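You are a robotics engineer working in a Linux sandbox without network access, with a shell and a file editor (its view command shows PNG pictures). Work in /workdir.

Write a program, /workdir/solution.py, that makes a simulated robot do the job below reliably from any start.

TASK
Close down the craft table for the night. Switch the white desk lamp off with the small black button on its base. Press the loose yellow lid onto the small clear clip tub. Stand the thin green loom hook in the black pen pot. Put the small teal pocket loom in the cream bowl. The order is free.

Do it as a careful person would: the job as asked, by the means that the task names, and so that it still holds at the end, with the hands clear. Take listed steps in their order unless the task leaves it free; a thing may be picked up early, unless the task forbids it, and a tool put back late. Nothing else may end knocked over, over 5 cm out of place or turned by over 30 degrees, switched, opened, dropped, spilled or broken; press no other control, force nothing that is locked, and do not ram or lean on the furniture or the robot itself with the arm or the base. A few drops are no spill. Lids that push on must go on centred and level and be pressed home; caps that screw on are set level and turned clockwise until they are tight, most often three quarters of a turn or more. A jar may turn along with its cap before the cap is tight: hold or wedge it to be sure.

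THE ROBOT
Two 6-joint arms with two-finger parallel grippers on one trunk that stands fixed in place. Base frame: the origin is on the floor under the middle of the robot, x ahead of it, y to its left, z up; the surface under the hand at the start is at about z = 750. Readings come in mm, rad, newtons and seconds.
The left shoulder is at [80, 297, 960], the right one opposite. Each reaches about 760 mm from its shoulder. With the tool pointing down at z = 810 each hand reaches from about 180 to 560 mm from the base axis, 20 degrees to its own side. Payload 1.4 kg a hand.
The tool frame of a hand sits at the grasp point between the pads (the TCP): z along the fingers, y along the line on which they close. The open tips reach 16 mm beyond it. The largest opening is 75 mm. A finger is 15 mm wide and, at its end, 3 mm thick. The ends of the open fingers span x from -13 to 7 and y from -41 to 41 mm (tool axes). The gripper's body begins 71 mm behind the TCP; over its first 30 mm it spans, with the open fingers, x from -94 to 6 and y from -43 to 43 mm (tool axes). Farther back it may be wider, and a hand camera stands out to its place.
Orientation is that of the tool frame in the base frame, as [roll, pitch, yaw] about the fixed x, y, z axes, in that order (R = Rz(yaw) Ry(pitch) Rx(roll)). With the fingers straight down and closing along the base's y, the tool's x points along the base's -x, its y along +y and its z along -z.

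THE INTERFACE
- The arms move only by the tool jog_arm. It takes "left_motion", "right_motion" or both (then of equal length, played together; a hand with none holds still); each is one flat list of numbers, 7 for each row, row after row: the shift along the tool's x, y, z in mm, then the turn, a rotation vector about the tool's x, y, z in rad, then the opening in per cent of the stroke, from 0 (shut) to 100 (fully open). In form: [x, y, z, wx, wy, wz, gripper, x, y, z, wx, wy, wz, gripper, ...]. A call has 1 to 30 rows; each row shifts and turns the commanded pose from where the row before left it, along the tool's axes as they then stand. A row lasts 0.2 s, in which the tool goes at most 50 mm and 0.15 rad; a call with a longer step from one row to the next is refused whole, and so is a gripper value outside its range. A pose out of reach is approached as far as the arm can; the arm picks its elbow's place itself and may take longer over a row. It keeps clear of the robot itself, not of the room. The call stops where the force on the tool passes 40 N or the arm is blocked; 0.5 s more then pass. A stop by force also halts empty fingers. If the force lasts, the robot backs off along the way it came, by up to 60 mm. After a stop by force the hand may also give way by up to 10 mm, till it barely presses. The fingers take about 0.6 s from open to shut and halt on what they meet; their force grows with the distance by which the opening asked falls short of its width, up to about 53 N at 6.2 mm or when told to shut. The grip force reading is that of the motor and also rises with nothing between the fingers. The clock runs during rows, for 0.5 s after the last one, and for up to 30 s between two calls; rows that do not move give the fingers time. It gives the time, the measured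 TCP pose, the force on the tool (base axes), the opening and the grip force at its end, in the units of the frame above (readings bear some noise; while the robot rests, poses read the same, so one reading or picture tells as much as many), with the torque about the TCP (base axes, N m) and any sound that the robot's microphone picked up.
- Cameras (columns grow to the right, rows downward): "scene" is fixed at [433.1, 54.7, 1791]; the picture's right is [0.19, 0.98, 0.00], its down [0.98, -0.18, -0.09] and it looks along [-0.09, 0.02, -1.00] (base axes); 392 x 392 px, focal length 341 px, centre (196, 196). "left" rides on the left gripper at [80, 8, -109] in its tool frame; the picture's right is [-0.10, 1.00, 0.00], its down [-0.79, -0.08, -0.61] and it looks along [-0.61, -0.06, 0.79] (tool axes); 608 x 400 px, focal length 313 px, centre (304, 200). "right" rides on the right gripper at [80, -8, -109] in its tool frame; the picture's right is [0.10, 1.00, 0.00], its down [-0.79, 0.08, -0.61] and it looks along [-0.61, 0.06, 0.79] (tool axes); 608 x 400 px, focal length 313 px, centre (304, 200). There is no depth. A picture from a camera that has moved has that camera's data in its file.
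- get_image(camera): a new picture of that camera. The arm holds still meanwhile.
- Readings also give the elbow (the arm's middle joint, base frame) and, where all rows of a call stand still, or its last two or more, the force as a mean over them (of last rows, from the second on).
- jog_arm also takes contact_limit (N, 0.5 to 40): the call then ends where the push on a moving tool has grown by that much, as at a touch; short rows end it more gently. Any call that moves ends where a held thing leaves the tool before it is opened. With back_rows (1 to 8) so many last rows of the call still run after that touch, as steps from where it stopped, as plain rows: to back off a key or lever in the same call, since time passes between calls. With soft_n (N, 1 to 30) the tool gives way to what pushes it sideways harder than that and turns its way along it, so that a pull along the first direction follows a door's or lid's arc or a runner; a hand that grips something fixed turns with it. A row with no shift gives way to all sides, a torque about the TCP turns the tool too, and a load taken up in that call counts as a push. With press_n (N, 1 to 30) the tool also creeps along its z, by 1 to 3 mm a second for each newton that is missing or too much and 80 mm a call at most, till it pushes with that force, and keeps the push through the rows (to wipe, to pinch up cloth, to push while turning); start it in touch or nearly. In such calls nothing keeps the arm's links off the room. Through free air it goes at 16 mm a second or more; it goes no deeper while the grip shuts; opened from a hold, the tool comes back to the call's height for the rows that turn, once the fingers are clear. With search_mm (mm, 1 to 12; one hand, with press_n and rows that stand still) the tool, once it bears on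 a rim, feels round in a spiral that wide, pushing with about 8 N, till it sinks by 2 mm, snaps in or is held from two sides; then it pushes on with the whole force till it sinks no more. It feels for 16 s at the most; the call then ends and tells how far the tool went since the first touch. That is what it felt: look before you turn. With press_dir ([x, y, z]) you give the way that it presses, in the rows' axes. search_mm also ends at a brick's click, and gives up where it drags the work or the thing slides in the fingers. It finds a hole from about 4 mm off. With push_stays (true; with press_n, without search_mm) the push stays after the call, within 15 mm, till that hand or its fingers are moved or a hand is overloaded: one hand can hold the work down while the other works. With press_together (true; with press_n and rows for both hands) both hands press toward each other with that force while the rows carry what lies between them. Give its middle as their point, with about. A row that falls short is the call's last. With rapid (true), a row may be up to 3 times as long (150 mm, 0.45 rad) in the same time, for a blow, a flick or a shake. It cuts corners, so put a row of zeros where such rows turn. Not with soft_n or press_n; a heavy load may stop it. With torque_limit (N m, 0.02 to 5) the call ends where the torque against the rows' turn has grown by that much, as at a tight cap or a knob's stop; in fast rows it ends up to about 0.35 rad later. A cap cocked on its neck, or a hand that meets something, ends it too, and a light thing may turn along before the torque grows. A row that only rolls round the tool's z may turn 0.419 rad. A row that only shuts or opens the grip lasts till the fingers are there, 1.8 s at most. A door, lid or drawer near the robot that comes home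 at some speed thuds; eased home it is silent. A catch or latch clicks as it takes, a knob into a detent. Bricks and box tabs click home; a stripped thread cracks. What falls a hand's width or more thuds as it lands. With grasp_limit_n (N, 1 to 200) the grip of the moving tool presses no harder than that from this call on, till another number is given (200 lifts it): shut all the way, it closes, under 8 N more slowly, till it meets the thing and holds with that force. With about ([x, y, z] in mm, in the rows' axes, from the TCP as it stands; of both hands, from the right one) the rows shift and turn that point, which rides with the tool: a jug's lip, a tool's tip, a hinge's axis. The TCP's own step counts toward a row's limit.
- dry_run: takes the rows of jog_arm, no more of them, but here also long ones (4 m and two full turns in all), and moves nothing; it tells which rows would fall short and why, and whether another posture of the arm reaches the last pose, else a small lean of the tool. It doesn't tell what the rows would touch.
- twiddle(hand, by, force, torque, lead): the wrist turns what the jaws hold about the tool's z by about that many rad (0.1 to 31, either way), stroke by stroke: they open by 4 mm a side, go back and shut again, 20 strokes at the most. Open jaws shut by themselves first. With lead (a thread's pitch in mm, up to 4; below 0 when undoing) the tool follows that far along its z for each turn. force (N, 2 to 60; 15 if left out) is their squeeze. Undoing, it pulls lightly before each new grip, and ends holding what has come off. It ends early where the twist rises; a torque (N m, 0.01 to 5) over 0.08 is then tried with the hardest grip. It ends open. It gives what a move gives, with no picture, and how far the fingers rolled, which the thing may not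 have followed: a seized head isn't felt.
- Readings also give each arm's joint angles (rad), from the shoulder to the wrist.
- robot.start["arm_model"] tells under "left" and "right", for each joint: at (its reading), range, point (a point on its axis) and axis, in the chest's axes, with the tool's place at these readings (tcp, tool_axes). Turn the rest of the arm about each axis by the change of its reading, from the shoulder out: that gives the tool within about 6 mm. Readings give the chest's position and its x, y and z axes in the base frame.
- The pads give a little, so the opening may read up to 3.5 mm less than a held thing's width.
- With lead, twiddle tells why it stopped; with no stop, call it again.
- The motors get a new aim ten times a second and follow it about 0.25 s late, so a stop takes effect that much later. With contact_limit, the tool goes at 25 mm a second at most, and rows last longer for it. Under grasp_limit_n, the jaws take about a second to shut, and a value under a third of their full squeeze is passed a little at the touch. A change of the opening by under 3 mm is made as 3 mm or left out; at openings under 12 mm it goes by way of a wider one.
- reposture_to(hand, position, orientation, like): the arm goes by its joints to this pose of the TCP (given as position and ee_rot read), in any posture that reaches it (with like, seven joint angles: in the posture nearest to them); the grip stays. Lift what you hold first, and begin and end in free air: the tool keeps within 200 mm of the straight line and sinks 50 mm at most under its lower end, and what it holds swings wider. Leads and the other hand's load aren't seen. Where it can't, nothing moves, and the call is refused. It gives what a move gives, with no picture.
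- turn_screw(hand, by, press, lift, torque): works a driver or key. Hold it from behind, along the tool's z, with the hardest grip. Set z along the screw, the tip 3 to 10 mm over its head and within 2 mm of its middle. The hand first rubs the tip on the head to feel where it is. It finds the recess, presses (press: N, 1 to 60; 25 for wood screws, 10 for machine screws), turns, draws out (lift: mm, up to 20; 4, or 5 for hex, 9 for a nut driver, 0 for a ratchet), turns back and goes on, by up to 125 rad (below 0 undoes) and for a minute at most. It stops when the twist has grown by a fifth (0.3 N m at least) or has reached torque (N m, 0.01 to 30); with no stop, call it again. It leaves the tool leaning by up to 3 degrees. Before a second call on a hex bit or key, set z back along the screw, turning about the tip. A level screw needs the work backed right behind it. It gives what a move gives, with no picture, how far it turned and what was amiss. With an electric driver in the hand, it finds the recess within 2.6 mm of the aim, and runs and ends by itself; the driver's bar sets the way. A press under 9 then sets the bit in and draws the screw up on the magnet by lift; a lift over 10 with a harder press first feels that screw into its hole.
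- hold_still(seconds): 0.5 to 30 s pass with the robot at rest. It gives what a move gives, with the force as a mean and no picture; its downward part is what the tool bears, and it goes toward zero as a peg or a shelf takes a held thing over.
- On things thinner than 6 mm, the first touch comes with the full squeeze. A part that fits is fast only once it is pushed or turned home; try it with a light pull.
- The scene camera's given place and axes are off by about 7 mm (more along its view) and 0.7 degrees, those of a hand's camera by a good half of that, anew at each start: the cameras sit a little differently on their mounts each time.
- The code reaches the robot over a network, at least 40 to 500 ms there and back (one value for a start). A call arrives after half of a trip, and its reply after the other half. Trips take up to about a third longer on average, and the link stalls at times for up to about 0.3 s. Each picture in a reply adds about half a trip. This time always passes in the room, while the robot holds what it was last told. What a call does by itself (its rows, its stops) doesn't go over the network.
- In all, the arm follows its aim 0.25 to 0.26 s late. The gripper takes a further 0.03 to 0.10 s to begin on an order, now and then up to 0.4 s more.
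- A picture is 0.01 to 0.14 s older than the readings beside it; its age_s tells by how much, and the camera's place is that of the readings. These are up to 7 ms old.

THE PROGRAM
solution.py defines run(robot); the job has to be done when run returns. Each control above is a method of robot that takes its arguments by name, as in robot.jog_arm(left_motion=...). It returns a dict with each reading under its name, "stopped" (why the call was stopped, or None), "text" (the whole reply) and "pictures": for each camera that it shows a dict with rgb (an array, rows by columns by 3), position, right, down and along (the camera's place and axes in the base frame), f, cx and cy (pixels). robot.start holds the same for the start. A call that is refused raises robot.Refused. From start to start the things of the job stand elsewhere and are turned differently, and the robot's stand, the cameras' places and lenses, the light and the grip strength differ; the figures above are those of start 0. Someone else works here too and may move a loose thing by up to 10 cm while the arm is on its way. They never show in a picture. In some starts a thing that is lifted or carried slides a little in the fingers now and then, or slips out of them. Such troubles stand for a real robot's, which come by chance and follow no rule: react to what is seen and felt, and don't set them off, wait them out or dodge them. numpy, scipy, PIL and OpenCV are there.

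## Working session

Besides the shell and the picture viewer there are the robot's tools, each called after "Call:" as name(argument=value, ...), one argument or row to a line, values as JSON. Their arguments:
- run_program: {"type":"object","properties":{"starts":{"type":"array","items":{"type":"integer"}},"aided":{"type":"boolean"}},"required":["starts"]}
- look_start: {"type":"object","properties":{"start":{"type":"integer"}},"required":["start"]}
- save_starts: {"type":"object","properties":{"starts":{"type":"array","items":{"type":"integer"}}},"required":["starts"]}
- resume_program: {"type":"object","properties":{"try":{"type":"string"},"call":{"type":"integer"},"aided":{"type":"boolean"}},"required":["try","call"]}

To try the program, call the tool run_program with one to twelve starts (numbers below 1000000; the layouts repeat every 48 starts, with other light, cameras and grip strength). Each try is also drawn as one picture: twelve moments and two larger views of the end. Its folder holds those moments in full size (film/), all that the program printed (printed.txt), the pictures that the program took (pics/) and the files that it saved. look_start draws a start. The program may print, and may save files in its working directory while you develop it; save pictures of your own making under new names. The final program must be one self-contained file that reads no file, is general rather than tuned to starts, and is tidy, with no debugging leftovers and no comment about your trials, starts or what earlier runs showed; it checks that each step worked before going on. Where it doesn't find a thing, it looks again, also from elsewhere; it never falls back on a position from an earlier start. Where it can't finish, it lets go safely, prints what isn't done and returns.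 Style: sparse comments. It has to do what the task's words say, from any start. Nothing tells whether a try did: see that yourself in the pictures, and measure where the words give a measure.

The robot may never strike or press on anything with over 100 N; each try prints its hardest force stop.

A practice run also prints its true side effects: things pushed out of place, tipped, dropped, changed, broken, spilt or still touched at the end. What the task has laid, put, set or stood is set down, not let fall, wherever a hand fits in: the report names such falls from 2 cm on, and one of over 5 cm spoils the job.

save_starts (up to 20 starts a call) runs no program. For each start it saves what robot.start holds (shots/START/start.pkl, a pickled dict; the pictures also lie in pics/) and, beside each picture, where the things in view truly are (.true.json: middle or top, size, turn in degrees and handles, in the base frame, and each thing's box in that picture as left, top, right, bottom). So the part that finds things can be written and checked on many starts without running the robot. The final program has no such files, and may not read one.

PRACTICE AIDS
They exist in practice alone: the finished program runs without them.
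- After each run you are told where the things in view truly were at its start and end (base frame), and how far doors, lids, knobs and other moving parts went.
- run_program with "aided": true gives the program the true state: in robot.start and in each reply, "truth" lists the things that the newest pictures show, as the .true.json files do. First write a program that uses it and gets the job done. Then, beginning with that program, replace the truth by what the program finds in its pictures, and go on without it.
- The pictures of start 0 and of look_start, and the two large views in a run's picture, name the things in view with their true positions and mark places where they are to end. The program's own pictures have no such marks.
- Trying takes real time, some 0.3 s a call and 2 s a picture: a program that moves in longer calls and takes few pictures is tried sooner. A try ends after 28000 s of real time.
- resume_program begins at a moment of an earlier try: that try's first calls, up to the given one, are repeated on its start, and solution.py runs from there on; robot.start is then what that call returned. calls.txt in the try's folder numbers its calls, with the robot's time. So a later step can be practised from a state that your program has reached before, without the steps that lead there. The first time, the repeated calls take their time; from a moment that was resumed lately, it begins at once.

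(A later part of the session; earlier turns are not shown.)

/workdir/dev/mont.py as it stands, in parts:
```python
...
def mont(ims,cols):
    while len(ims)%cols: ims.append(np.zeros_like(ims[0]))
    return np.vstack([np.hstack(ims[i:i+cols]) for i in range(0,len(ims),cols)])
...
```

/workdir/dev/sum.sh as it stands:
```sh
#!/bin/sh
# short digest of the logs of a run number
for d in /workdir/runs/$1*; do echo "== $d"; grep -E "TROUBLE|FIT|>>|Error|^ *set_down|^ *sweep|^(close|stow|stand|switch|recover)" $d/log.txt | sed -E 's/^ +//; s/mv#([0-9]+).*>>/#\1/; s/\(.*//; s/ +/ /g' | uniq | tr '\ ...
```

Call:
run_program(
  starts=[1,3,4,5,6,8,9,10],
)

```text
start 1: the program ran to its end; ended at 413 s after 216 calls; force stops 0; side effects: none; picture: runs/013_start1/film.png
truly, at the start (base frame, mm): desk lamp switch middle [720.0, 133.0, 772.0], slid to -0.0 (shut 0.0, open 2.0); clip tub middle [432.0, 327.0, 765.0], turned 140.0 degrees; spare loom hook middle [244.0, 306.0, 753.0], turned -166.0 degrees; pen pot top [358.0, -38.0, 754.0], turned -1.0 degrees; pocket loom middle [369.0, 69.0, 761.0], turned -33.0 degrees; sorting bowl top [336.0, -151.0, 757.0], turned 92.0 degrees; pencil middle [342.0, -66.0, 839.0], turned 62.0 degrees; pen middle [345.0, -13.0, 825.0], turned -65.0 degrees; marker pen middle [341.0, -36.0, 821.0], turned 106.0 degrees; pencil middle [374.0, -10.0, 839.0], turned -120.0 degrees; pen middle [373.0, -62.0, 825.0], turned 119.0 degrees; pen middle [386.0, -39.0, 825.0], turned -179.0 degrees; pen pot middle [358.0, -38.0, 799.0], turned -1.0 degrees; sorting bowl middle [336.0, -151.0, 769.0], turned 92.0 degrees; lid middle [540.0, 200.0, 755.0], turned -90.0 degrees
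truly, at the end (base frame, mm): desk lamp switch middle [720.0, 133.0, 772.0], slid to -0.0 (shut 0.0, open 2.0); clip tub middle [436.0, 326.0, 765.0], turned 140.0 degrees; spare loom hook middle [379.0, -47.0, 815.0], turned 165.0 degrees; pen pot top [358.0, -38.0, 754.0], turned -1.0 degrees; pocket loom middle [337.0, -153.0, 776.0], turned -58.0 degrees; sorting bowl top [337.0, -152.0, 757.0], turned 92.0 degrees; lid middle [436.0, 326.0, 778.0], turned -101.0 degrees; sorting bowl middle [337.0, -152.0, 769.0], turned 92.0 degrees; pencil middle [348.0, -66.0, 837.0], turned 85.0 degrees; kitchen scale middle [300.0, -600.0, 759.0], turned -90.0 degrees; pen middle [373.0, -62.0, 825.0], turned 119.0 degrees; loom hook middle [538.0, -392.0, 753.0], turned 48.0 degrees; marker pen middle [341.0, -36.0, 821.0], turned 106.0 degrees; kitchen scale tare button middle [214.0, -655.0, 769.0], slid to -0.0 (shut 0.0, open 2.0); pen middle [386.0, -39.0, 825.0], turned -179.0 degrees; pen middle [345.0, -13.0, 825.0], turned -64.0 degrees
truly, parts that move: desk lamp switch slides from 0 (shut) to 2 (open) mm: -0 at the start, -0 to 0.8 on the way, -0 at the end; kitchen scale tare button slides from 0 (shut) to 2 (open) mm: -0 at the start, -0 to -0 on the way, -0 at the end
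Once more, since the loom is not in the fingers as it should be.
All done.

start 3: the program ran to its end; ended at 561 s after 273 calls; force stops 0; side effects: none; picture: runs/013_start3/film.png
truly, at the start (base frame, mm): desk lamp switch middle [720.0, 34.0, 772.0], slid to -0.0 (shut 0.0, open 2.0); clip tub middle [330.0, 194.0, 765.0], turned 122.0 degrees; spare loom hook middle [206.0, 19.0, 753.0], turned 91.0 degrees; pen pot top [326.0, 14.0, 754.0], turned -135.0 degrees; pocket loom middle [458.0, 22.0, 761.0], turned -9.0 degrees; sorting bowl top [249.0, -147.0, 757.0], turned -148.0 degrees; pencil middle [335.0, -17.0, 839.0], turned 106.0 degrees; pen middle [305.0, -5.0, 825.0], turned 47.0 degrees; pencil middle [317.0, 45.0, 839.0], turned -73.0 degrees; pen middle [298.0, 20.0, 825.0], turned -15.0 degrees; pen middle [353.0, 6.0, 825.0], turned 161.0 degrees; marker pen middle [339.0, 24.0, 821.0], turned -28.0 degrees; pen pot middle [326.0, 14.0, 799.0], turned -135.0 degrees; sorting bowl middle [249.0, -147.0, 769.0], turned -148.0 degrees; C-clip middle [324.0, 182.0, 755.0], turned -172.0 degrees; C-clip middle [317.0, 194.0, 755.0], turned -64.0 degrees
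truly, at the end (base frame, mm): desk lamp switch middle [720.0, 34.0, 772.0], slid to -0.0 (shut 0.0, open 2.0); spare loom hook middle [326.0, 5.0, 807.0], turned 165.0 degrees; pen pot top [326.0, 14.0, 754.0], turned -135.0 degrees; pocket loom middle [250.0, -145.0, 776.0], turned 24.0 degrees; sorting bowl top [249.0, -147.0, 757.0], turned -148.0 degrees; lid middle [333.0, 193.0, 778.0], turned -104.0 degrees; sorting bowl middle [249.0, -147.0, 769.0], turned -148.0 degrees; pencil middle [317.0, 45.0, 839.0], turned -73.0 degrees; pen middle [298.0, 20.0, 825.0], turned -12.0 degrees; pencil middle [334.0, -17.0, 839.0], turned 106.0 degrees; marker pen middle [339.0, 24.0, 821.0], turned -28.0 degrees; pen middle [305.0, -5.0, 825.0], turned 47.0 degrees; loom hook middle [538.0, -492.0, 753.0], turned 48.0 degrees; pen middle [353.0, 6.0, 825.0], turned 162.0 degrees; kitchen scale middle [300.0, -700.0, 759.0], turned -90.0 degrees; pen pot middle [326.0, 14.0, 799.0], turned -135.0 degrees
truly, parts that move: desk lamp switch slides from 0 (shut) to 2 (open) mm: -0 at the start, -0 to 1.1 on the way, -0 at the end
Once more, since the hook is not where it was.
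Once more, since the hook is not where it was.
Once more, since the hook is not where it was.
Once more, since the hook is not where it was.
Once more, since the hook is not where it was.
All done.

start 4: the program ran to its end; ended at 341 s after 181 calls; force stops 0; side effects: none; picture: runs/013_start4/film.png
truly, at the start (base frame, mm): desk lamp switch middle [768.0, 392.0, 772.0], slid to -0.0 (shut 0.0, open 2.0); clip tub middle [551.0, 231.0, 765.0], turned 44.0 degrees; spare loom hook middle [308.0, 131.0, 753.0], turned 169.0 degrees; pen pot top [537.0, -105.0, 754.0], turned -163.0 degrees; pocket loom middle [623.0, 165.0, 761.0], turned -132.0 degrees; sorting bowl top [716.0, -25.0, 757.0], turned -46.0 degrees; pen middle [510.0, -112.0, 825.0], turned 18.0 degrees; pen middle [515.0, -86.0, 825.0], turned -44.0 degrees; pencil middle [530.0, -136.0, 839.0], turned 77.0 degrees; pencil middle [544.0, -74.0, 839.0], turned -101.0 degrees; marker pen middle [553.0, -102.0, 821.0], turned -57.0 degrees; pen middle [557.0, -125.0, 825.0], turned 132.0 degrees; pen pot middle [537.0, -105.0, 799.0], turned -163.0 degrees; lid middle [594.0, 311.0, 755.0], turned -45.0 degrees
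truly, at the end (base frame, mm): desk lamp switch middle [768.0, 392.0, 772.0], slid to -0.0 (shut 0.0, open 2.0); spare loom hook middle [532.0, -105.0, 817.0], turned -178.0 degrees; pen pot top [537.0, -105.0, 754.0], turned -163.0 degrees; pocket loom middle [713.0, -25.0, 776.0], turned 153.0 degrees; sorting bowl top [716.0, -25.0, 757.0], turned -46.0 degrees; lid middle [552.0, 231.0, 778.0], turned -71.0 degrees; pencil middle [530.0, -136.0, 839.0], turned 77.0 degrees; pen middle [510.0, -112.0, 825.0], turned 18.0 degrees; pen middle [515.0, -86.0, 825.0], turned -44.0 degrees; pen middle [557.0, -125.0, 825.0], turned 132.0 degrees; marker pen middle [553.0, -102.0, 821.0], turned -59.0 degrees; pen pot middle [537.0, -105.0, 799.0], turned -163.0 degrees; pencil middle [544.0, -74.0, 839.0], turned -101.0 degrees
truly, parts that move: desk lamp switch slides from 0 (shut) to 2 (open) mm: -0 at the start, -0 to 1.2 on the way, -0 at the end; band drawer slides from 0 (shut) to 280 (open) mm: 0 at the start, 0 to 0 on the way, 0 at the end
All done.

start 5: the program ran to its end; ended at 345 s after 186 calls; force stops 0; side effects: none; picture: runs/013_start5/film.png
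truly, at the start (base frame, mm): desk lamp switch middle [720.0, 134.0, 772.0], slid to -0.0 (shut 0.0, open 2.0); clip tub middle [461.0, 95.0, 765.0], turned 127.0 degrees; spare loom hook middle [251.0, 245.0, 753.0], turned 74.0 degrees; pen pot top [297.0, -16.0, 754.0], turned -55.0 degrees; pocket loom middle [371.0, 126.0, 761.0], turned -58.0 degrees; sorting bowl top [363.0, -209.0, 757.0], turned 27.0 degrees; pencil middle [265.0, -20.0, 839.0], turned 8.0 degrees; pen middle [286.0, -43.0, 825.0], turned 65.0 degrees; pencil middle [329.0, -13.0, 839.0], turned -174.0 degrees; pen middle [313.0, -39.0, 825.0], turned 127.0 degrees; pen middle [309.0, 9.0, 825.0], turned -119.0 degrees; marker pen middle [289.0, -1.0, 821.0], turned 52.0 degrees; pen pot middle [297.0, -16.0, 799.0], turned -55.0 degrees; sorting bowl middle [363.0, -209.0, 769.0], turned 27.0 degrees; lid middle [540.0, 200.0, 755.0], turned -90.0 degrees
truly, at the end (base frame, mm): desk lamp switch middle [720.0, 134.0, 772.0], slid to -0.0 (shut 0.0, open 2.0); clip tub middle [464.0, 95.0, 765.0], turned 127.0 degrees; spare loom hook middle [302.0, -38.0, 815.0], turned 99.0 degrees; pen pot top [297.0, -16.0, 754.0], turned -55.0 degrees; pocket loom middle [364.0, -210.0, 776.0], turned -41.0 degrees; sorting bowl top [363.0, -209.0, 757.0], turned 27.0 degrees; sorting bowl middle [363.0, -209.0, 769.0], turned 27.0 degrees; kitchen scale middle [300.0, -600.0, 759.0], turned -90.0 degrees; pen middle [286.0, -43.0, 825.0], turned 65.0 degrees; pen middle [313.0, -39.0, 825.0], turned 130.0 degrees; pencil middle [265.0, -20.0, 839.0], turned 8.0 degrees; loom hook middle [538.0, -392.0, 753.0], turned 48.0 degrees; kitchen scale tare button middle [214.0, -655.0, 769.0],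 slid to -0.0 (shut 0.0, open 2.0); pencil middle [329.0, -13.0, 839.0], turned -174.0 degrees; pen middle [309.0, 9.0, 825.0], turned -119.0 degrees; marker pen middle [289.0, -1.0, 821.0], turned 52.0 degrees
truly, parts that move: desk lamp switch slides from 0 (shut) to 2 (open) mm: -0 at the start, -0 to 1.3 on the way, -0 at the end; kitchen scale tare button slides from 0 (shut) to 2 (open) mm: -0 at the start, -0 to -0 on the way, -0 at the end
All done.

start 6: the program ran to its end; ended at 381 s after 191 calls; force stops 0; side effects: none; picture: runs/013_start6/film.png
truly, at the start (base frame, mm): desk lamp switch middle [720.0, 83.0, 772.0], slid to -0.0 (shut 0.0, open 2.0); clip tub middle [350.0, 110.0, 765.0], turned -24.0 degrees; spare loom hook middle [240.0, 103.0, 753.0], turned 51.0 degrees; pen pot top [226.0, -80.0, 754.0], turned -151.0 degrees; pocket loom middle [485.0, 19.0, 761.0], turned -46.0 degrees; sorting bowl top [418.0, -199.0, 757.0], turned 135.0 degrees; pen middle [250.0, -95.0, 825.0], turned 145.0 degrees; pencil middle [226.0, -48.0, 839.0], turned -89.0 degrees; marker pen middle [242.0, -74.0, 821.0], turned -44.0 degrees; pen middle [201.0, -93.0, 825.0], turned 31.0 degrees; pen middle [201.0, -66.0, 825.0], turned -31.0 degrees; pen pot middle [226.0, -80.0, 799.0], turned -151.0 degrees; C-clip middle [338.0, 115.0, 755.0], turned -142.0 degrees; C-clip middle [348.0, 123.0, 755.0], turned 43.0 degrees; C-clip middle [339.0, 102.0, 755.0], turned 72.0 degrees; C-clip middle [361.0, 118.0, 755.0], turned 151.0 degrees
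truly, at the end (base frame, mm): spare loom hook middle [230.0, -66.0, 810.0], turned -134.0 degrees; pen pot top [226.0, -80.0, 754.0], turned -151.0 degrees; pocket loom middle [420.0, -199.0, 776.0], turned -54.0 degrees; sorting bowl top [418.0, -199.0, 757.0], turned 135.0 degrees; pencil middle [226.0, -112.0, 839.0], turned 90.0 degrees; pen middle [201.0, -93.0, 825.0], turned 31.0 degrees; sorting bowl middle [418.0, -199.0, 769.0], turned 135.0 degrees; marker pen middle [242.0, -74.0, 821.0], turned -44.0 degrees; lid middle [353.0, 109.0, 778.0], turned -127.0 degrees; pen middle [201.0, -66.0, 825.0], turned -31.0 degrees; pen pot middle [226.0, -80.0, 799.0], turned -151.0 degrees; pencil middle [226.0, -48.0, 839.0], turned -88.0 degrees; kitchen scale middle [300.0, -650.0, 759.0], turned -90.0 degrees; loom hook middle [538.0, -442.0, 753.0], turned 48.0 degrees; blue band on the pegs middle [645.0, -391.0, 767.0]
truly, parts that move: desk lamp switch slides from 0 (shut) to 2 (open) mm: -0 at the start, -0 to 1.3 on the way, -0 at the end
All done.

start 8: the program ran to its end; ended at 405 s after 209 calls; force stops 0; side effects: none; picture: runs/013_start8/film.png
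truly, at the start (base frame, mm): desk lamp switch middle [770.0, -117.0, 772.0], slid to -0.0 (shut 0.0, open 2.0); clip tub middle [505.0, 114.0, 765.0], turned 59.0 degrees; spare loom hook middle [329.0, -16.0, 753.0], turned 4.0 degrees; pen pot top [256.0, -162.0, 754.0], turned -141.0 degrees; pocket loom middle [441.0, -195.0, 761.0], turned -116.0 degrees; sorting bowl top [364.0, -438.0, 757.0], turned -104.0 degrees; pencil middle [261.0, -194.0, 839.0], turned 100.0 degrees; pencil middle [251.0, -131.0, 839.0], turned -79.0 degrees; pen middle [282.0, -173.0, 825.0], turned 155.0 degrees; pen middle [233.0, -179.0, 825.0], turned 41.0 degrees; marker pen middle [270.0, -153.0, 821.0], turned -35.0 degrees; pen middle [229.0, -153.0, 825.0], turned -21.0 degrees; pen pot middle [256.0, -162.0, 799.0], turned -141.0 degrees; sorting bowl middle [364.0, -438.0, 769.0], turned -104.0 degrees; band drawer middle [392.0, -220.0, 651.0], slid to 0.0 (shut 0.0, open 280.0); lid middle [590.0, -50.0, 755.0], turned -90.0 degrees
truly, at the end (base frame, mm): desk lamp switch middle [762.0, -117.0, 772.0], slid to -0.0 (shut 0.0, open 2.0); spare loom hook middle [262.0, -168.0, 816.0], turned 163.0 degrees; pocket loom middle [365.0, -438.0, 776.0], turned 150.0 degrees; sorting bowl top [364.0, -438.0, 757.0], turned -104.0 degrees; pencil middle [261.0, -194.0, 839.0], turned 100.0 degrees; pen middle [233.0, -179.0, 825.0], turned 41.0 degrees; pen middle [282.0, -173.0, 825.0], turned 155.0 degrees; sorting bowl middle [364.0, -438.0, 769.0], turned -104.0 degrees; pen middle [229.0, -153.0, 825.0], turned -21.0 degrees; marker pen middle [270.0, -153.0, 821.0], turned -35.0 degrees; pencil middle [251.0, -131.0, 839.0], turned -79.0 degrees; pen pot middle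 [256.0, -162.0, 799.0], turned -141.0 degrees; lid middle [504.0, 112.0, 778.0], turned -79.0 degrees
truly, parts that move: desk lamp switch slides from 0 (shut) to 2 (open) mm: -0 at the start, -0 to 2 on the way, -0 at the end; band drawer slides from 0 (shut) to 280 (open) mm: 0 at the start, 0 to 0 on the way, 0 at the end
Once more, since a move was cut short.
All done.

start 9: the program ran to its end; ended at 363 s after 175 calls; force stops 0; side effects: none; picture: runs/013_start9/film.png
truly, at the start (base frame, mm): desk lamp switch middle [670.0, 134.0, 772.0], slid to -0.0 (shut 0.0, open 2.0); clip tub middle [294.0, 331.0, 765.0], turned 9.0 degrees; spare loom hook middle [242.0, 212.0, 753.0], turned -162.0 degrees; pen pot top [239.0, 80.0, 754.0], turned 20.0 degrees; pocket loom middle [339.0, 63.0, 761.0], turned 82.0 degrees; sorting bowl top [342.0, -204.0, 757.0], turned 134.0 degrees; pencil middle [234.0, 49.0, 839.0], turned 82.0 degrees; pen middle [262.0, 62.0, 825.0], turned 140.0 degrees; pen middle [266.0, 89.0, 825.0], turned -158.0 degrees; pencil middle [245.0, 112.0, 839.0], turned -99.0 degrees; marker pen middle [223.0, 76.0, 821.0], turned 126.0 degrees; pen middle [218.0, 99.0, 825.0], turned -44.0 degrees; C-clip middle [302.0, 320.0, 755.0], turned -162.0 degrees; C-clip middle [289.0, 318.0, 755.0], turned 104.0 degrees; C-clip middle [307.0, 333.0, 755.0], turned -42.0 degrees; C-clip middle [281.0, 329.0, 755.0], turned -110.0 degrees
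truly, at the end (base frame, mm): desk lamp switch middle [670.0, 134.0, 772.0], slid to -0.0 (shut 0.0, open 2.0); spare loom hook middle [261.0, 77.0, 815.0], turned 162.0 degrees; pen pot top [239.0, 80.0, 754.0], turned 20.0 degrees; pocket loom middle [342.0, -204.0, 776.0], turned 15.0 degrees; sorting bowl top [342.0, -204.0, 757.0], turned 134.0 degrees; lid middle [294.0, 332.0, 778.0], turned -42.0 degrees; pencil middle [245.0, 112.0, 839.0], turned -99.0 degrees; sorting bowl middle [342.0, -204.0, 769.0], turned 134.0 degrees; pen middle [218.0, 99.0, 825.0], turned -44.0 degrees; pen middle [266.0, 89.0, 825.0], turned -157.0 degrees; kitchen scale middle [250.0, -600.0, 759.0], turned -90.0 degrees; marker pen middle [223.0, 76.0, 821.0], turned 126.0 degrees; loom hook middle [488.0, -392.0, 753.0], turned 48.0 degrees; pen middle [262.0, 62.0, 825.0], turned 140.0 degrees; pen pot middle [239.0, 80.0, 799.0], turned 20.0 degrees; pencil middle [234.0, 49.0, 839.0], turned 82.0 degrees
truly, parts that move: desk lamp switch slides from 0 (shut) to 2 (open) mm: -0 at the start, -0 to 2 on the way, -0 at the end
All done.

start 10: the program ran to its end; ended at 344 s after 186 calls; force stops 0; side effects: none; picture: runs/013_start10/film.png
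truly, at the start (base frame, mm): desk lamp switch middle [720.0, 134.0, 772.0], slid to -0.0 (shut 0.0, open 2.0); clip tub middle [477.0, 306.0, 765.0], turned -83.0 degrees; spare loom hook middle [272.0, 263.0, 753.0], turned 139.0 degrees; pen pot top [344.0, 92.0, 754.0], turned 82.0 degrees; pocket loom middle [468.0, 72.0, 761.0], turned 87.0 degrees; sorting bowl top [404.0, -154.0, 757.0], turned 87.0 degrees; pencil middle [319.0, 112.0, 839.0], turned -37.0 degrees; pen middle [349.0, 120.0, 825.0], turned -96.0 degrees; pen middle [370.0, 104.0, 825.0], turned -158.0 degrees; pencil middle [369.0, 73.0, 839.0], turned 144.0 degrees; pen middle [317.0, 82.0, 825.0], turned 18.0 degrees; marker pen middle [339.0, 76.0, 821.0], turned -172.0 degrees; pen pot middle [344.0, 92.0, 799.0], turned 82.0 degrees; sorting bowl middle [404.0, -154.0, 769.0], turned 87.0 degrees; lid middle [540.0, 200.0, 755.0], turned -90.0 degrees; desk lamp middle [714.0, 219.0, 978.0], turned -143.0 degrees
truly, at the end (base frame, mm): spare loom hook middle [347.0, 91.0, 806.0], turned 108.0 degrees; pen pot top [344.0, 92.0, 754.0], turned 82.0 degrees; pocket loom middle [404.0, -154.0, 776.0], turned 30.0 degrees; sorting bowl top [404.0, -154.0, 757.0], turned 87.0 degrees; pencil middle [319.0, 112.0, 839.0], turned -37.0 degrees; pen middle [349.0, 120.0, 825.0], turned -96.0 degrees; lid middle [482.0, 303.0, 778.0], turned -82.0 degrees; pen middle [370.0, 104.0, 825.0], turned -158.0 degrees; pen middle [317.0, 82.0, 825.0], turned 18.0 degrees; kitchen scale middle [300.0, -600.0, 759.0], turned -90.0 degrees; sorting bowl middle [404.0, -154.0, 769.0], turned 87.0 degrees; marker pen middle [339.0, 76.0, 821.0], turned -173.0 degrees; pencil middle [369.0, 73.0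, 839.0], turned 144.0 degrees; pen pot middle [344.0, 92.0, 799.0], turned 82.0 degrees; loom hook middle [538.0, -392.0, 753.0], turned 48.0 degrees; kitchen scale tare button middle [214.0, -655.0, 769.0], slid to -0.0 (shut 0.0, open 2.0)
truly, parts that move: desk lamp switch slides from 0 (shut) to 2 (open) mm: -0 at the start, -0 to 0.5 on the way, -0 at the end; kitchen scale tare button slides from 0 (shut) to 2 (open) mm: -0 at the start, -0 to -0 on the way, -0 at the end
All done.
```

```bash
cd /workdir; sh dev/sum.sh 013 1300; cat > dev/ends.py <<'E'
import cv2,glob,sys
sys.path.insert(0,'dev');from mont import mont
ims=[]
for d in sorted(glob.glob('runs/%s*'%sys.argv[1]),key=lambda d:int(d.split('start')[1])):
    f=sorted(glob.glob(d+'/film/*'))
    for k in (0,-1):
        im=cv2.resize(cv2.imread(f[k]),(200,200),interpolation=cv2.INTER_AREA);cv2.putText(im,d.split('start')[1],(3,14),0,.5,(0,0,255),2);ims.append(im)
cv2.imwrite('dev/m.png',mont(ims,8))
E
python dev/ends.py 013
```

```text
== /workdir/runs/013_start1
sweep;switch_off;#46 None ['heard: click'];FIT [[0.45 0.46 0.5 0.56], [0.48 0.78 0.96 1. ], 192];close_tub;FIT [0.71 0.13 0.69 0.01 0.01 0. ];FIT [1.63 0.1 0.03 0.02 0. 0. ];#85 None ['heard: snap'];stow_loom;TROUBLE the loom is not in the fingers as it should be;recover;stow_loom;FIT [-1.46 -0.58 1.42 -0.02 0. 0. ];stand_hook;set_down;FIT [[ 0. -1.39 0. ], [ 13.26 124.73]];FIT 831;

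== /workdir/runs/013_start10
sweep;switch_off;#46 None ['heard: click'];FIT [[0.45 0.46 0.5 0.55], [0.51 0.89 0.97 1. ], 192];close_tub;FIT [ 0.42 -0.05 -0.01 -0. 0. -0. ];FIT [ 0.58 -0.14 0.01 0. 0.01 -0. ];#92 None ['heard: snap'];stow_loom;FIT [ 0.03 0.05 0.01 -0.01 0. -0. ];stand_hook;set_down;FIT [[ 0. -0.32 0. ], [ 10.77 115.11]];FIT 472;

== /workdir/runs/013_start3
sweep;switch_off;#46 None ['heard: click'];FIT [[0.46 0.49 0.53 0.59], [0.52 0.91 0.97 0.99], 192];close_tub;FIT [ 0.35 0.16 -0.08 0.01 0.01 0. ];FIT [ 0.18 0.11 0.2 0.02 0.01 -0. ];#89 None ['heard: snap'];stow_loom;FIT [-0.93 -2.94 1.55 0.04 0.08 0.12];stand_hook;TROUBLE the hook is not where it was;recover;FIT 0;FIT 4;FIT 0;stand_hook;TROUBLE the hook is not where it was;recover;FIT 0;stand_hook;TROUBLE the hook is not where it was;recover;FIT 0;FIT 3;FIT 0;stand_hook;TROUBLE the hook is not where it was;recover;FIT 0;stand_hook;TROUBLE the hook is not where it was;recover;FIT 0;stand_hook;set_down;FIT [[ 0. -0.59 0. ], [ 7.75 124.86]];FIT 297;

== /workdir/runs/013_start4
sweep;switch_off;#43 None ['heard: click'];FIT [[0.51 0.52 0.56 0.61], [0.54 0.84 0.97 0.99], 192];close_tub;FIT [ 1.89 -0.28 -1.26 -0.01 0. -0. ];FIT [ 1.54 -0.32 -1.06 -0. 0.01 -0. ];#86 None ['heard: snap'];stow_loom;FIT [ 8.66 -0.33 -12.19 0.02 0.24 -0. ];stand_hook;set_down;FIT [[0. 0.1 0. ], [ 6.74 105.53]];FIT 21;FIT 278;

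== /workdir/runs/013_start5
sweep;switch_off;#48 None ['heard: click'];FIT [[0.46 0.48 0.54 0.68], [0.54 0.89 0.97 0.99], 192];close_tub;FIT [-0.37 0.28 0.11 0.02 0.01 -0. ];FIT [-0.18 0.15 0.03 0.02 0.01 -0. ];#95 None ['heard: snap'];stow_loom;FIT [-1.41 -2.12 -3.2 -0.02 0.11 -0.07];stand_hook;set_down;FIT [[0. 0.43 0. ], [ 3.61 120.49]];FIT 251;

== /workdir/runs/013_start6
sweep;switch_off;#47 None ['heard: click'];FIT [[0.44 0.46 0.51 0.62], [0.5 0.87 0.96 0.99], 192];close_tub;FIT [-1.34 0.07 -1.02 0.02 0.02 -0. ];FIT [-1.16 0.16 -1.11 0.03 0.03 0. ];#94 None ['heard: snap'];stow_loom;FIT [-1.45 -2.87 -5.75 -0.03 0.2 -0.11];stand_hook;set_down;FIT [[ 0. -0.49 0. ], [ 5.64 114.4 ]];FIT 402;

== /workdir/runs/013_start8
sweep;switch_off;#44 None ['heard: click'];#49 stopped in row 8 ;TROUBLE a move was cut short;recover;FIT [[1. 1.01 1.02 1.03], [0.91 1. 1.01 1.02], 192];switch_off;#66 None ['heard: click'];FIT [[0.52 0.53 0.57 0.62], [0.55 0.82 0.97 1. ], 192];close_tub;FIT [ 1.47 -0.15 -1.37 0. 0.01 -0. ];FIT [ 0.89 -0.09 -5.31 -0.01 0.02 0. ];#115 stopped in row 1 ;stow_loom;FIT [ 1.8 0.12 -1.63 0.01 0.01 0. ];stand_hook;set_down;FIT [[ 0. -0.69 0. ], [ 9.81 94. ]];FIT 546;

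== /workdir/runs/013_start9
sweep;switch_off;#47 None ['heard: click'];FIT [[0.46 0.47 0.51 0.57], [0.48 0.82 0.98 1.01], 192];close_tub;FIT [ 0.02 -0.05 -1.53 0.01 -0.01 -0. ];FIT [ 0.04 0.02 -1.4 0.01 -0.01 0. ];#83 None ['heard: snap'];stow_loom;FIT [ 0.27 -0.13 0.73 -0.02 0.01 -0.01];stand_hook;set_down;FIT [[0. 0.56 0. ], [ 0.93 91.05]];FIT 476;
```

View /workdir/dev/m.png

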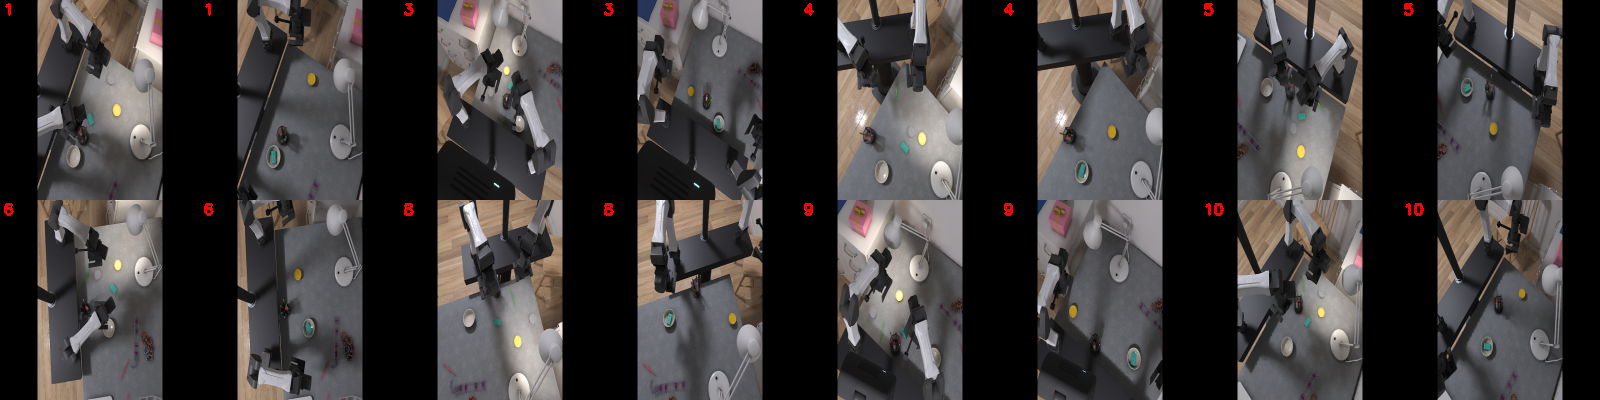

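```bash
cd /workdir; sed -n '/poke/,/recover/p' runs/013_start8/log.txt | head -28 | cut -c1-330; grep -B9 -A5 "#115 " runs/013_start8/log.txt | cut -c1-330 | head -18; echo; grep -B16 -A1 "TROUBLE" runs/013_start1/log.txt | cut -c1-150 | head -22; grep -B4 "TROUBLE the hook" runs/013_start3/log.txt | grep -E "pick|pic " | cut -c1-100
```

```text
 poke([ 767.48 -116.47  775.  ], [lamp]) #34
  => [right, [ 754.92 -119.73  784.33], R(z=[ 0.88  0.23 -0.42]), [-0.    2.97 15.7 ]] 0.0s
 mv#35 r t91 [ 709.4 -132.5  821.7] F [0.7 0.3 2.1] o0.0 g35 lag [  4  10  20 -15   5  -6]
 pic 17 right ties 1 slack [ 0.3 -0.4 -0.  -0.1  0.1 -0. ]
 measure_button(view, [ 767.48 -116.47    0.09]) #36
  => [ 767.71 -115.74    0.09] 0.1s
 mv#37 r t94 [ 753.9 -117.4  795.2] F [-8.9 -2.3  2.7] o0.0 g35 lag [-3 10  0  4 -2 -5]
 settle(right, [ 755.15 -119.    794.33], R(z=[ 0.88  0.23 -0.42]), 1.50) #37
  mv#38 r t95 [ 755.  -118.9  794.2] F [-4.4 -1.1  4.4] o0.0 g34 lag [-3 11  3 -3 -4  2]
 lower(right, [ 755.15 -119.    785.33], R(z=[ 0.88  0.23 -0.42])) #38
  mv#39 r t96 [ 755.2 -119.   792.8] F [-8.  -2.6  3.4] o0.0 g34 lag [ -3  12   5 -15  -4   4]
  mv#40 r t98 [ 755.8 -119.4  792. ] F [-13.4  -3.    4.2] o0.0 g35 lag [-2 12  3 -6 -3  5]
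  mv#41 r t99 [ 755.1 -118.6  790.8] F [1.8 0.8 0.8] o0.0 g34 lag [ 0 14 -1  6  0  5]
  mv#42 r t100 [ 754.7 -119.5  788.5] F [-1.2 -0.4  1.6] o0.0 g35 lag [ 0 17 -5  4  3  6]
  mv#43 r t101 [ 755.1 -118.3  785.7] F [-5.7 -1.1  2.6] o0.0 g35 lag [  1  14   3 -10   2   3]
  => 0.39 3.8s
 press(right, [-0.    2.97 15.7 ], [2, 4, 6, 9, 12], click) #43
  mv#44 r t102 [ 754.1 -118.8  780.6] F [2.5 0.1 0.5] o0.0 g34 lag [ 1 24 13 36 -2 22] >> None ['heard: click']
  mv#45 r t102 [ 754.  -117.6  781.8] F [2.7 0.9 0.1] o0.0 g34 lag [-2 14  3 -8 -2  9]
  => True 2.5s
 mv#46 r t104 [ 751.1 -119.8  784.2] F [15.   5.  -9.4] o0.0 g35 lag [  0 -49  14   8  14  23]
 settle(right, [ 755.15 -119.    809.33], R(z=[ 0.88  0.23 -0.42]), 8, 8) #46
  mv#47 r t106 [ 746.5 -118.8  786.2] F [ 20.5   5.5 -12. ] o0.0 g35 lag [  5 -61  -5 -33  43  43]
  mv#48 r t109 [ 745.6 -121.   786.3] F [ 10.5   1.7 -10. ] o0.0 g35 lag [  2 -72 -22 -89  40  42]
  mv#49 r t111 [ 743.8 -127.1  781.1] F [-4.1 -0.5  0.6] o0.0 g35 lag [0 0 0 0 0 0] >> stopped in row 8 (right hand): the arm was blocked; the commanded pose is now the measured one ['heard: click', 'stopped in row 8 (right hand): the arm was blocked; the commanded pose is now the measured one']
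  TROUBLE a move was cut short
 TROUBLE a move was cut short
recover() #49
  mv#108 r t215 [501.4 111.9 795.1] F [2.2 2.3 2.2] o64.4 g18 lag [ -2  55 -50  99   1   5]
  mv#109 r t216 [500.5 112.4 795.1] F [ 0.  -0.8  2.6] o64.4 g18 lag [  0  59 -53 110   6   6]
  mv#110 r t218 [500.1 111.1 794.9] F [0.6 0.2 2. ] o64.4 g18 lag [  0  62 -53 112   9   7]
  mv#111 r t219 [499.  110.6 795.2] F [0.3 2.4 2.8] o64.4 g18 lag [  2  61 -40  94  10   9]
  mv#112 r t220 [499.6 109.8 796.8] F [-11.3  -8.9   0.3] o64.4 g19 lag [  5  41 -62  46   8   4]
  => 3.22 35.9s
 press(right, [ 9.31 -0.09 21.32], [5, 10, 15, 19, 23], snap) #112
  mv#113 r t220 [497.2 109.4 794.7] F [-8.4 -8.1  4.1] o64.4 g19 lag [ -1  74 -44 101   9   8]
  mv#114 r t221 [497.1 108.5 793.1] F [4.6 3.8 9.1] o64.4 g19 lag [  3 101   2 139  15   3]
  mv#115 r t223 [501.  111.9 795.8] F [-0.4  0.2 -0.1] o64.4 g18 lag [0 0 0 0 0 0] >> stopped in row 1 (right hand): the arm was blocked; the commanded pose is now the measured one ['heard: snap', 'stopped in row 1 (right hand): the arm was blocked; the commanded pose is now the measured one']
  => True 5.0s
 let_go(right, Hold(lid [-5.4 -0.2 22.6] tilt 37)) #115
  set_grip(right, 78) #115
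   mv#116 r t224 [496.9 107.7 793.2] F [-3.5 -3.8  0.5] o75.0 g0 lag [  0   2  -4 -23   0   1]
  mv#117 r t225 [492.1 102.  836.7] F [-2.1 -1.4 -3. ] o75.0 g0 lag [ -1 -30   3 -28  -1   2]

   pic 26 right ties 6 slack [ 0.3 -0.  -0.6  0.5  0.1  0.5]
   measure([view], loom, [376.6   59.89  -0.6 ], [376.6   59.89  -0.6 ]) #103
    => [376.38  59.32  -0.6 ] 0.0s
   mv#104 r t215 [376.2  59.8 781.6] F [0.  1.  1.1] o56.0 g0 lag [  1   1  27 -15  -1  -3]
   settle(right, [376.38  59.32 781.  ], R(z=[ 0.  0. -1.]), 1.50) #104
   mv#105 r t216 [375.5  58.3 768.5] F [1.1 1.2 2.3] o56.0 g0 lag [  1   5  18 -11   5   4]
   lower(right, [376.38  59.32 766.  ], R(z=[ 0.  0. -1.])) #105
    mv#106 r t218 [375.5  57.8 766.8] F [-3.5 -4.8  1.7] o56.0 g0 lag [  0   7   6 -15   3   3]
    mv#107 r t219 [375.8  58.1 766.7] F [-3.5 -3.7  1.4] o55.8 g0 lag [ -1   9   6 -22  -6  -7]
    mv#108 r t220 [375.7  58.2 766.7] F [-3.7 -4.8  2.5] o55.8 g0 lag [ -3  11   6 -29  -9  -8]
    mv#109 r t221 [375.9  58.3 766.6] F [-0.9  0.1  3.2] o55.8 g0 lag [ -4  12  10 -38  -9  -8]
    mv#110 r t222 [376.1  58.4 766.8] F [3.4 6.2 4.1] o55.8 g0 lag [ -3  17  11 -36 -10 -10]
    mv#111 r t223 [375.9  58.2 766.4] F [-3.  -5.   3.8] o55.8 g0 lag [ -3  23  -6 -29 -13 -10]
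    => 0.36 5.6s
   set_grip(right, 0) #111
    mv#112 r t226 [377.6  60.8 766.2] F [-2.3 -1.9  4.5] o0.0 g1 lag [ -3  11  16 -40 -10  -4]
   TROUBLE the loom is not in the fingers as it should be
  TROUBLE the loom is not in the fingers as it should be
 TROUBLE the loom is not in the fingers as it should be
recover() #112
  pick(right, Hold(hook [80.  0. 16.] tilt 0), 0) #130
   pic 32 right ties 0 slack [0. 0. 0. 0. 0. 0.]
  pick(right, Hold(hook [80.  0. 16.] tilt 0), 0) #145
   pic 39 right ties 0 slack [0. 0. 0. 0. 0. 0.]
  pick(right, Hold(hook [80.  0. 16.] tilt 0), 0) #160
   pic 46 right ties 1 slack [ 1.5  0.3  0.4  0.4 -0.5 -0.3]
  pick(right, Hold(hook [80.  0. 16.] tilt 0), 0) #175
   pic 53 right ties 0 slack [0. 0. 0. 0. 0. 0.]
  pick(right, Hold(hook [80.  0. 16.] tilt 0), 0) #190
   pic 60 right ties 1 slack [-0.3  0.5  0.4  0.2  0.3 -0.1]
```

```bash
cd /workdir; cat > solution.py <<'E'
import cv2
def run(robot):
    for c in "right","left":
        cv2.imwrite(c+".png", robot.get_image(camera=c)["pictures"][c]["rgb"][...,::-1])
E
sed -n '/^close_tub/,/let_go/p' runs/013_start8/log.txt | grep -E "mv#|lower|Hold" | tail -36 | head -28| cut -c1-120
```

```text
   mv#84 r t182 [583.4 -51.5 803.7] F [ 1.7  1.8 -2.8] o64.9 g20 lag [  1   1 -35  38  11   4]
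  => [right, Hold(lid [-4.1  0.  17.4] tilt 36)] 25.5s
 bring(right, Hold(lid [-4.1  0.  17.4] tilt 36)) #84
  mv#85 r t186 [ 526.9 -103.5  867.8] F [-1.6 -0.3 -3.4] o64.9 g20 lag [  3  15 -62  52   9  21]
  mv#86 r t188 [436.5 -36.1 857.2] F [5.5 3.7 0.3] o64.9 g20 lag [  8  23 -58  55  15  22]
  mv#87 r t190 [510.1 120.  852.1] F [-1.6 -2.3  0.9] o64.9 g20 lag [   5   98 -159   98    2    6]
  see_hold(right, Hold(lid [-4.1  0.  17.4] tilt 36), view) #88
 mv#89 r t194 [503.5 115.9 807. ] F [ 7.   5.6 -0.9] o64.4 g18 lag [  4  22 -60  40   3   1]
 see_hold(right, Hold(lid [-4.1  0.  17.4] tilt 36), view) #90
 mv#91 r t197 [498.6 113.7 805.2] F [ 5.8  7.  -1.1] o64.4 g19 lag [ -4  16 -55  46   0   8]
  mv#92 r t198 [499.1 110.2 807.2] F [ 7.4  7.7 -1.7] o64.4 g19 lag [ -4  20 -64  60   0  11]
 lower(right, [499.4  110.75 791.93], R(z=[ 0.42  0.43 -0.8 ])) #92
  mv#93 r t199 [500.2 111.1 809.2] F [-10.2  -9.4   1.4] o64.4 g19 lag [ -1  45 -66  50   5  12]
  mv#94 r t200 [500.5 111.6 809. ] F [6.2 5.2 1.2] o64.4 g18 lag [  3  47 -56  47  12  10]
  mv#95 r t201 [498.9 109.1 806.5] F [0.5 0.3 0.9] o64.4 g18 lag [  4  49 -58  51  12  10]
  mv#96 r t202 [500.  109.4 803.7] F [-4.1 -3.7  1. ] o64.4 g18 lag [  5  46 -55  38  11  13]
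  mv#97 r t203 [500.8 111.5 801.9] F [-3.  -2.9  1. ] o64.4 g18 lag [  5  46 -57  48   7   3]
  mv#98 r t204 [499.4 110.8 800.8] F [ 0.3 -0.3  1.5] o64.4 g19 lag [  5  47 -56  55   2   1]
  mv#99 r t205 [499.3 111.  799.8] F [-2.2 -3.1  1.8] o64.4 g19 lag [  5  51 -60  50   8   6]
  mv#100 r t206 [499.5 111.1 798.6] F [-3.6 -4.1  1.4] o64.4 g18 lag [  5  53 -71  54  11  13]
  mv#101 r t208 [498.9 111.7 797.7] F [-1.7 -3.   1.6] o64.4 g19 lag [  1  56 -73  54   4  11]
  mv#102 r t209 [500.4 111.4 795.8] F [-5.5 -4.7  1.7] o64.4 g18 lag [ -2  49 -58  44   1   8]
  mv#103 r t210 [500.4 112.4 796. ] F [6.2 4.8 0.6] o64.4 g18 lag [ -2  30 -47  50   0   4]
  mv#104 r t211 [500.9 112.2 795.1] F [-2.8 -2.   1.7] o64.4 g19 lag [ -2  45 -43  64   0   7]
  mv#105 r t212 [501.2 112.  795.5] F [6.  5.2 1.3] o64.4 g18 lag [ -1  47 -38  68   3  17]
  mv#106 r t213 [499.4 113.8 794.7] F [-1.  -2.6  3. ] o64.4 g18 lag [ -2  48 -36  75   7  15]
  mv#107 r t214 [501.5 112.  794.8] F [4.2 4.  3.7] o64.4 g19 lag [ -4  52 -38  88   3   5]
  mv#108 r t215 [501.4 111.9 795.1] F [2.2 2.3 2.2] o64.4 g18 lag [ -2  55 -50  99   1   5]
```

Call:
resume_program(
  try="013_start8",
  call=46,
)

```text
start 8: the program ran to its end; ended at 105 s after 2 calls; force stops 0; side effects: desk lamp switch is still touched; picture: runs/014_start8/film.png
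truly, at the start (base frame, mm): desk lamp switch middle [770.0, -117.0, 772.0], slid to -0.0 (shut 0.0, open 2.0); clip tub middle [505.0, 114.0, 765.0], turned 59.0 degrees; spare loom hook middle [329.0, -16.0, 753.0], turned 4.0 degrees; pen pot top [256.0, -162.0, 754.0], turned -141.0 degrees; pocket loom middle [441.0, -195.0, 761.0], turned -116.0 degrees; sorting bowl top [364.0, -438.0, 757.0], turned -104.0 degrees; pencil middle [261.0, -194.0, 839.0], turned 100.0 degrees; pencil middle [251.0, -131.0, 839.0], turned -79.0 degrees; pen middle [282.0, -173.0, 825.0], turned 155.0 degrees; pen middle [233.0, -179.0, 825.0], turned 41.0 degrees; marker pen middle [270.0, -153.0, 821.0], turned -35.0 degrees; pen middle [229.0, -153.0, 825.0], turned -21.0 degrees; pen pot middle [256.0, -162.0, 799.0], turned -141.0 degrees; sorting bowl middle [364.0, -438.0, 769.0], turned -104.0 degrees; band drawer middle [392.0, -220.0, 651.0], slid to 0.0 (shut 0.0, open 280.0); lid middle [590.0, -50.0, 755.0], turned -90.0 degrees
truly, at the end (base frame, mm): desk lamp switch middle [765.0, -117.0, 772.0], slid to -0.0 (shut 0.0, open 2.0); clip tub middle [505.0, 114.0, 765.0], turned 59.0 degrees; spare loom hook middle [329.0, -16.0, 753.0], turned 4.0 degrees; pocket loom middle [441.0, -195.0, 761.0], turned -116.0 degrees; sorting bowl top [364.0, -438.0, 757.0], turned -104.0 degrees; desk lamp middle [760.0, -31.0, 978.0], turned -143.0 degrees; lid middle [590.0, -50.0, 755.0], turned -90.0 degrees; desk lamp cord middle [963.0, -110.0, 796.0]; desk lamp plug middle [1038.0, -50.0, 880.0], turned -90.0 degrees; peg loom middle [710.0, -483.0, 761.0], turned 81.0 degrees; flame loom bracelet middle [777.0, -484.0, 756.0]
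truly, parts that move: desk lamp switch slides from 0 (shut) to 2 (open) mm: -0 at the start, -0 to 0.4 on the way, -0 at the end; band drawer slides from 0 (shut) to 280 (open) mm: 0 at the start, 0 to 0 on the way, 0 at the end
```

```bash
cd /workdir; python -c "
import cv2,numpy as np
a=cv2.imread('runs/014_start8/right.png');cv2.imwrite('dev/m.png',cv2.resize(a[110:250,220:400],None,fx=4,fy=4,interpolation=cv2.INTER_CUBIC))"
```

```text
(no output)
```

View /workdir/dev/m.png

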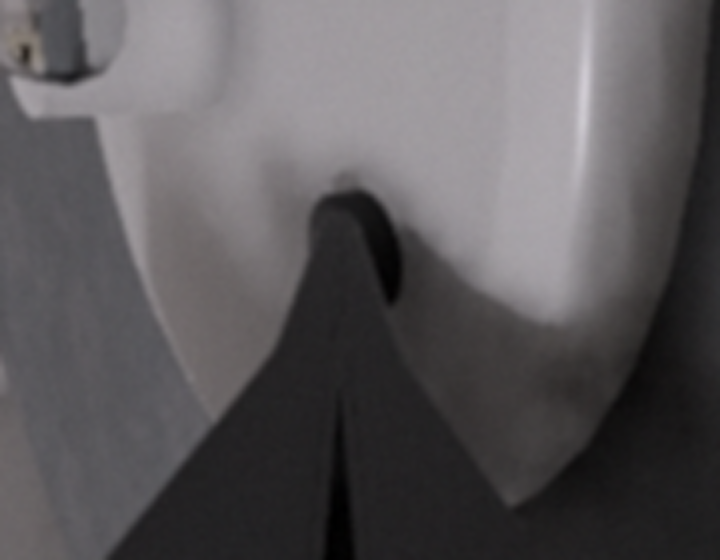

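```bash
cd /workdir; for d in runs/013_start* runs/010_start7 runs/010_start4; do echo $d; sed -n '/press(.*snap)/,/=>/p' $d/log.txt | grep mv# | sed -E 's/^ *mv#[0-9]+ . t[0-9]+ //; s/o6[0-9.]+ g[0-9]+ //' | cut -c1-120; done
```

```text
runs/013_start1
[446.8 316.7 791.1] F [ 2.2 -0.6  8.2] lag [-3 33 14  8 -9  4]
[446.1 316.6 789.9] F [ 1.2  0.2 12.5] lag [-1 55 24 27 -6  7] >> None ['heard: snap']
[447.  317.1 790.6] F [ 1.6 -0.7  1.4] lag [-2 17 -6  7 -7  6]
runs/013_start10
[474.9 302.  789.9] F [1.  0.8 6.7] lag [ 4 25 25 58 -2 -1]
[473.9 302.2 788.9] F [ 1.1  1.3 12.1] lag [  5  53  40 114  -2   3]
[471.3 302.1 786.1] F [-1.8 -0.3 14.4] lag [  4  74  57 169  -3   0] >> None ['heard: snap']
[475.4 300.1 789.5] F [-5.5 -0.4  3.6] lag [-1  7  7 16 -7 -3]
runs/013_start3
[338.5 193.9 791.1] F [0.1 0.3 7.2] lag [-2 23 17 10 -6 -2]
[338.  193.5 790.6] F [-2.9  1.4 11.1] lag [-2 41 26 33 -4  1]
[337.8 194.6 789.3] F [ 2.1 -1.  16. ] lag [ 3 53 42 46 -5  0] >> None ['heard: snap']
[338.9 194.2 790.4] F [ 1.9 -0.8  2.2] lag [ 0 11  3 -1 -2 -3]
runs/013_start4
[538.4 232.7 791.4] F [5.1 0.3 5.4] lag [ 0 31 15 28 -1 -3]
[538.  233.  788.6] F [1.5 0.4 9.5] lag [ 0 63 37 65  1 -1] >> None ['heard: snap']
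[539.7 233.4 791.4] F [3.8 0.  2.2] lag [ 1 15  1  6 -3 -1]
runs/013_start5
[470.3  93.2 791.9] F [-3.5  1.3  6.3] lag [-1 34 26  2  5 -5]
[469.2  92.8 789.9] F [-3.2  2.  10.3] lag [-3 62 33 30  7 -8] >> None ['heard: snap']
[469.9  91.6 791. ] F [-1.7  0.3  2.9] lag [-2 11  9 -7  3 -9]
runs/013_start6
[350.1 111.2 791.8] F [ 0.3 -0.4  5.3] lag [-3 28 18 23 -3  1]
[350.  111.9 790.8] F [ 0.6 -0.6 10.3] lag [-1 45 34 47  1  2]
[348.6 111.7 789.4] F [ 0.  -0.8 14.6] lag [-7 66 47 72  1 -1] >> None ['heard: snap']
[350.  110.3 791.1] F [ 0.7 -0.7  2.6] lag [-5 10  7  1 -6 -2]
runs/013_start8
[497.2 109.4 794.7] F [-8.4 -8.1  4.1] lag [ -1  74 -44 101   9   8]
[497.1 108.5 793.1] F [4.6 3.8 9.1] lag [  3 101   2 139  15   3]
[501.  111.9 795.8] F [-0.4  0.2 -0.1] lag [0 0 0 0 0 0] >> stopped in row 1 (right hand): the arm was blocked; the comm
runs/013_start9
[290.5 333.6 794.1] F [-0.2 -0.3  7.2] lag [ -1  20  12 -17   0  -2]
[290.  333.9 792.7] F [-3.1 -1.2 11.3] lag [ -3  29  21 -38  -7  -2]
[289.9 334.2 791.2] F [ 0.1 -0.5 14.6] lag [ -4  42  30 -56 -12  -2]
[289.9 334.2 789.8] F [ 0.2 -0.1 19.7] lag [ -3  54  36 -71 -11   1]
[292.  334.1 786.8] F [ 0.   0.5 22.7] lag [ -4  60  44 -75 -14  -1] >> None ['heard: snap']
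[291.9 334.8 788.4] F [-0.3 -0.8  2.5] lag [ -1  10  11 -13  -1  -3]
runs/010_start7
[654.5 -63.2 790.5] F [-3.5 -1.9  5.1] o65.5 g19
[653.3 -64.  788.2] F [-4.3 -0.5 10.8] o65.4 g19
[657.5 -62.2 791.4] F [-0.9 -0.7  2. ] >> stopped in row 2 (right hand): the arm was blocked; the commanded pose is now 
runs/010_start4
[541.2 234.2 793.5] F [-6.7  1.   7. ] o64.7 g20
[538.8 233.6 787. ] F [ 1.5 -0.3 10.1] >> None ['heard: snap']
[540.5 233.8 790. ] F [-1.5  0.4  1.8] o64.7 g20
```

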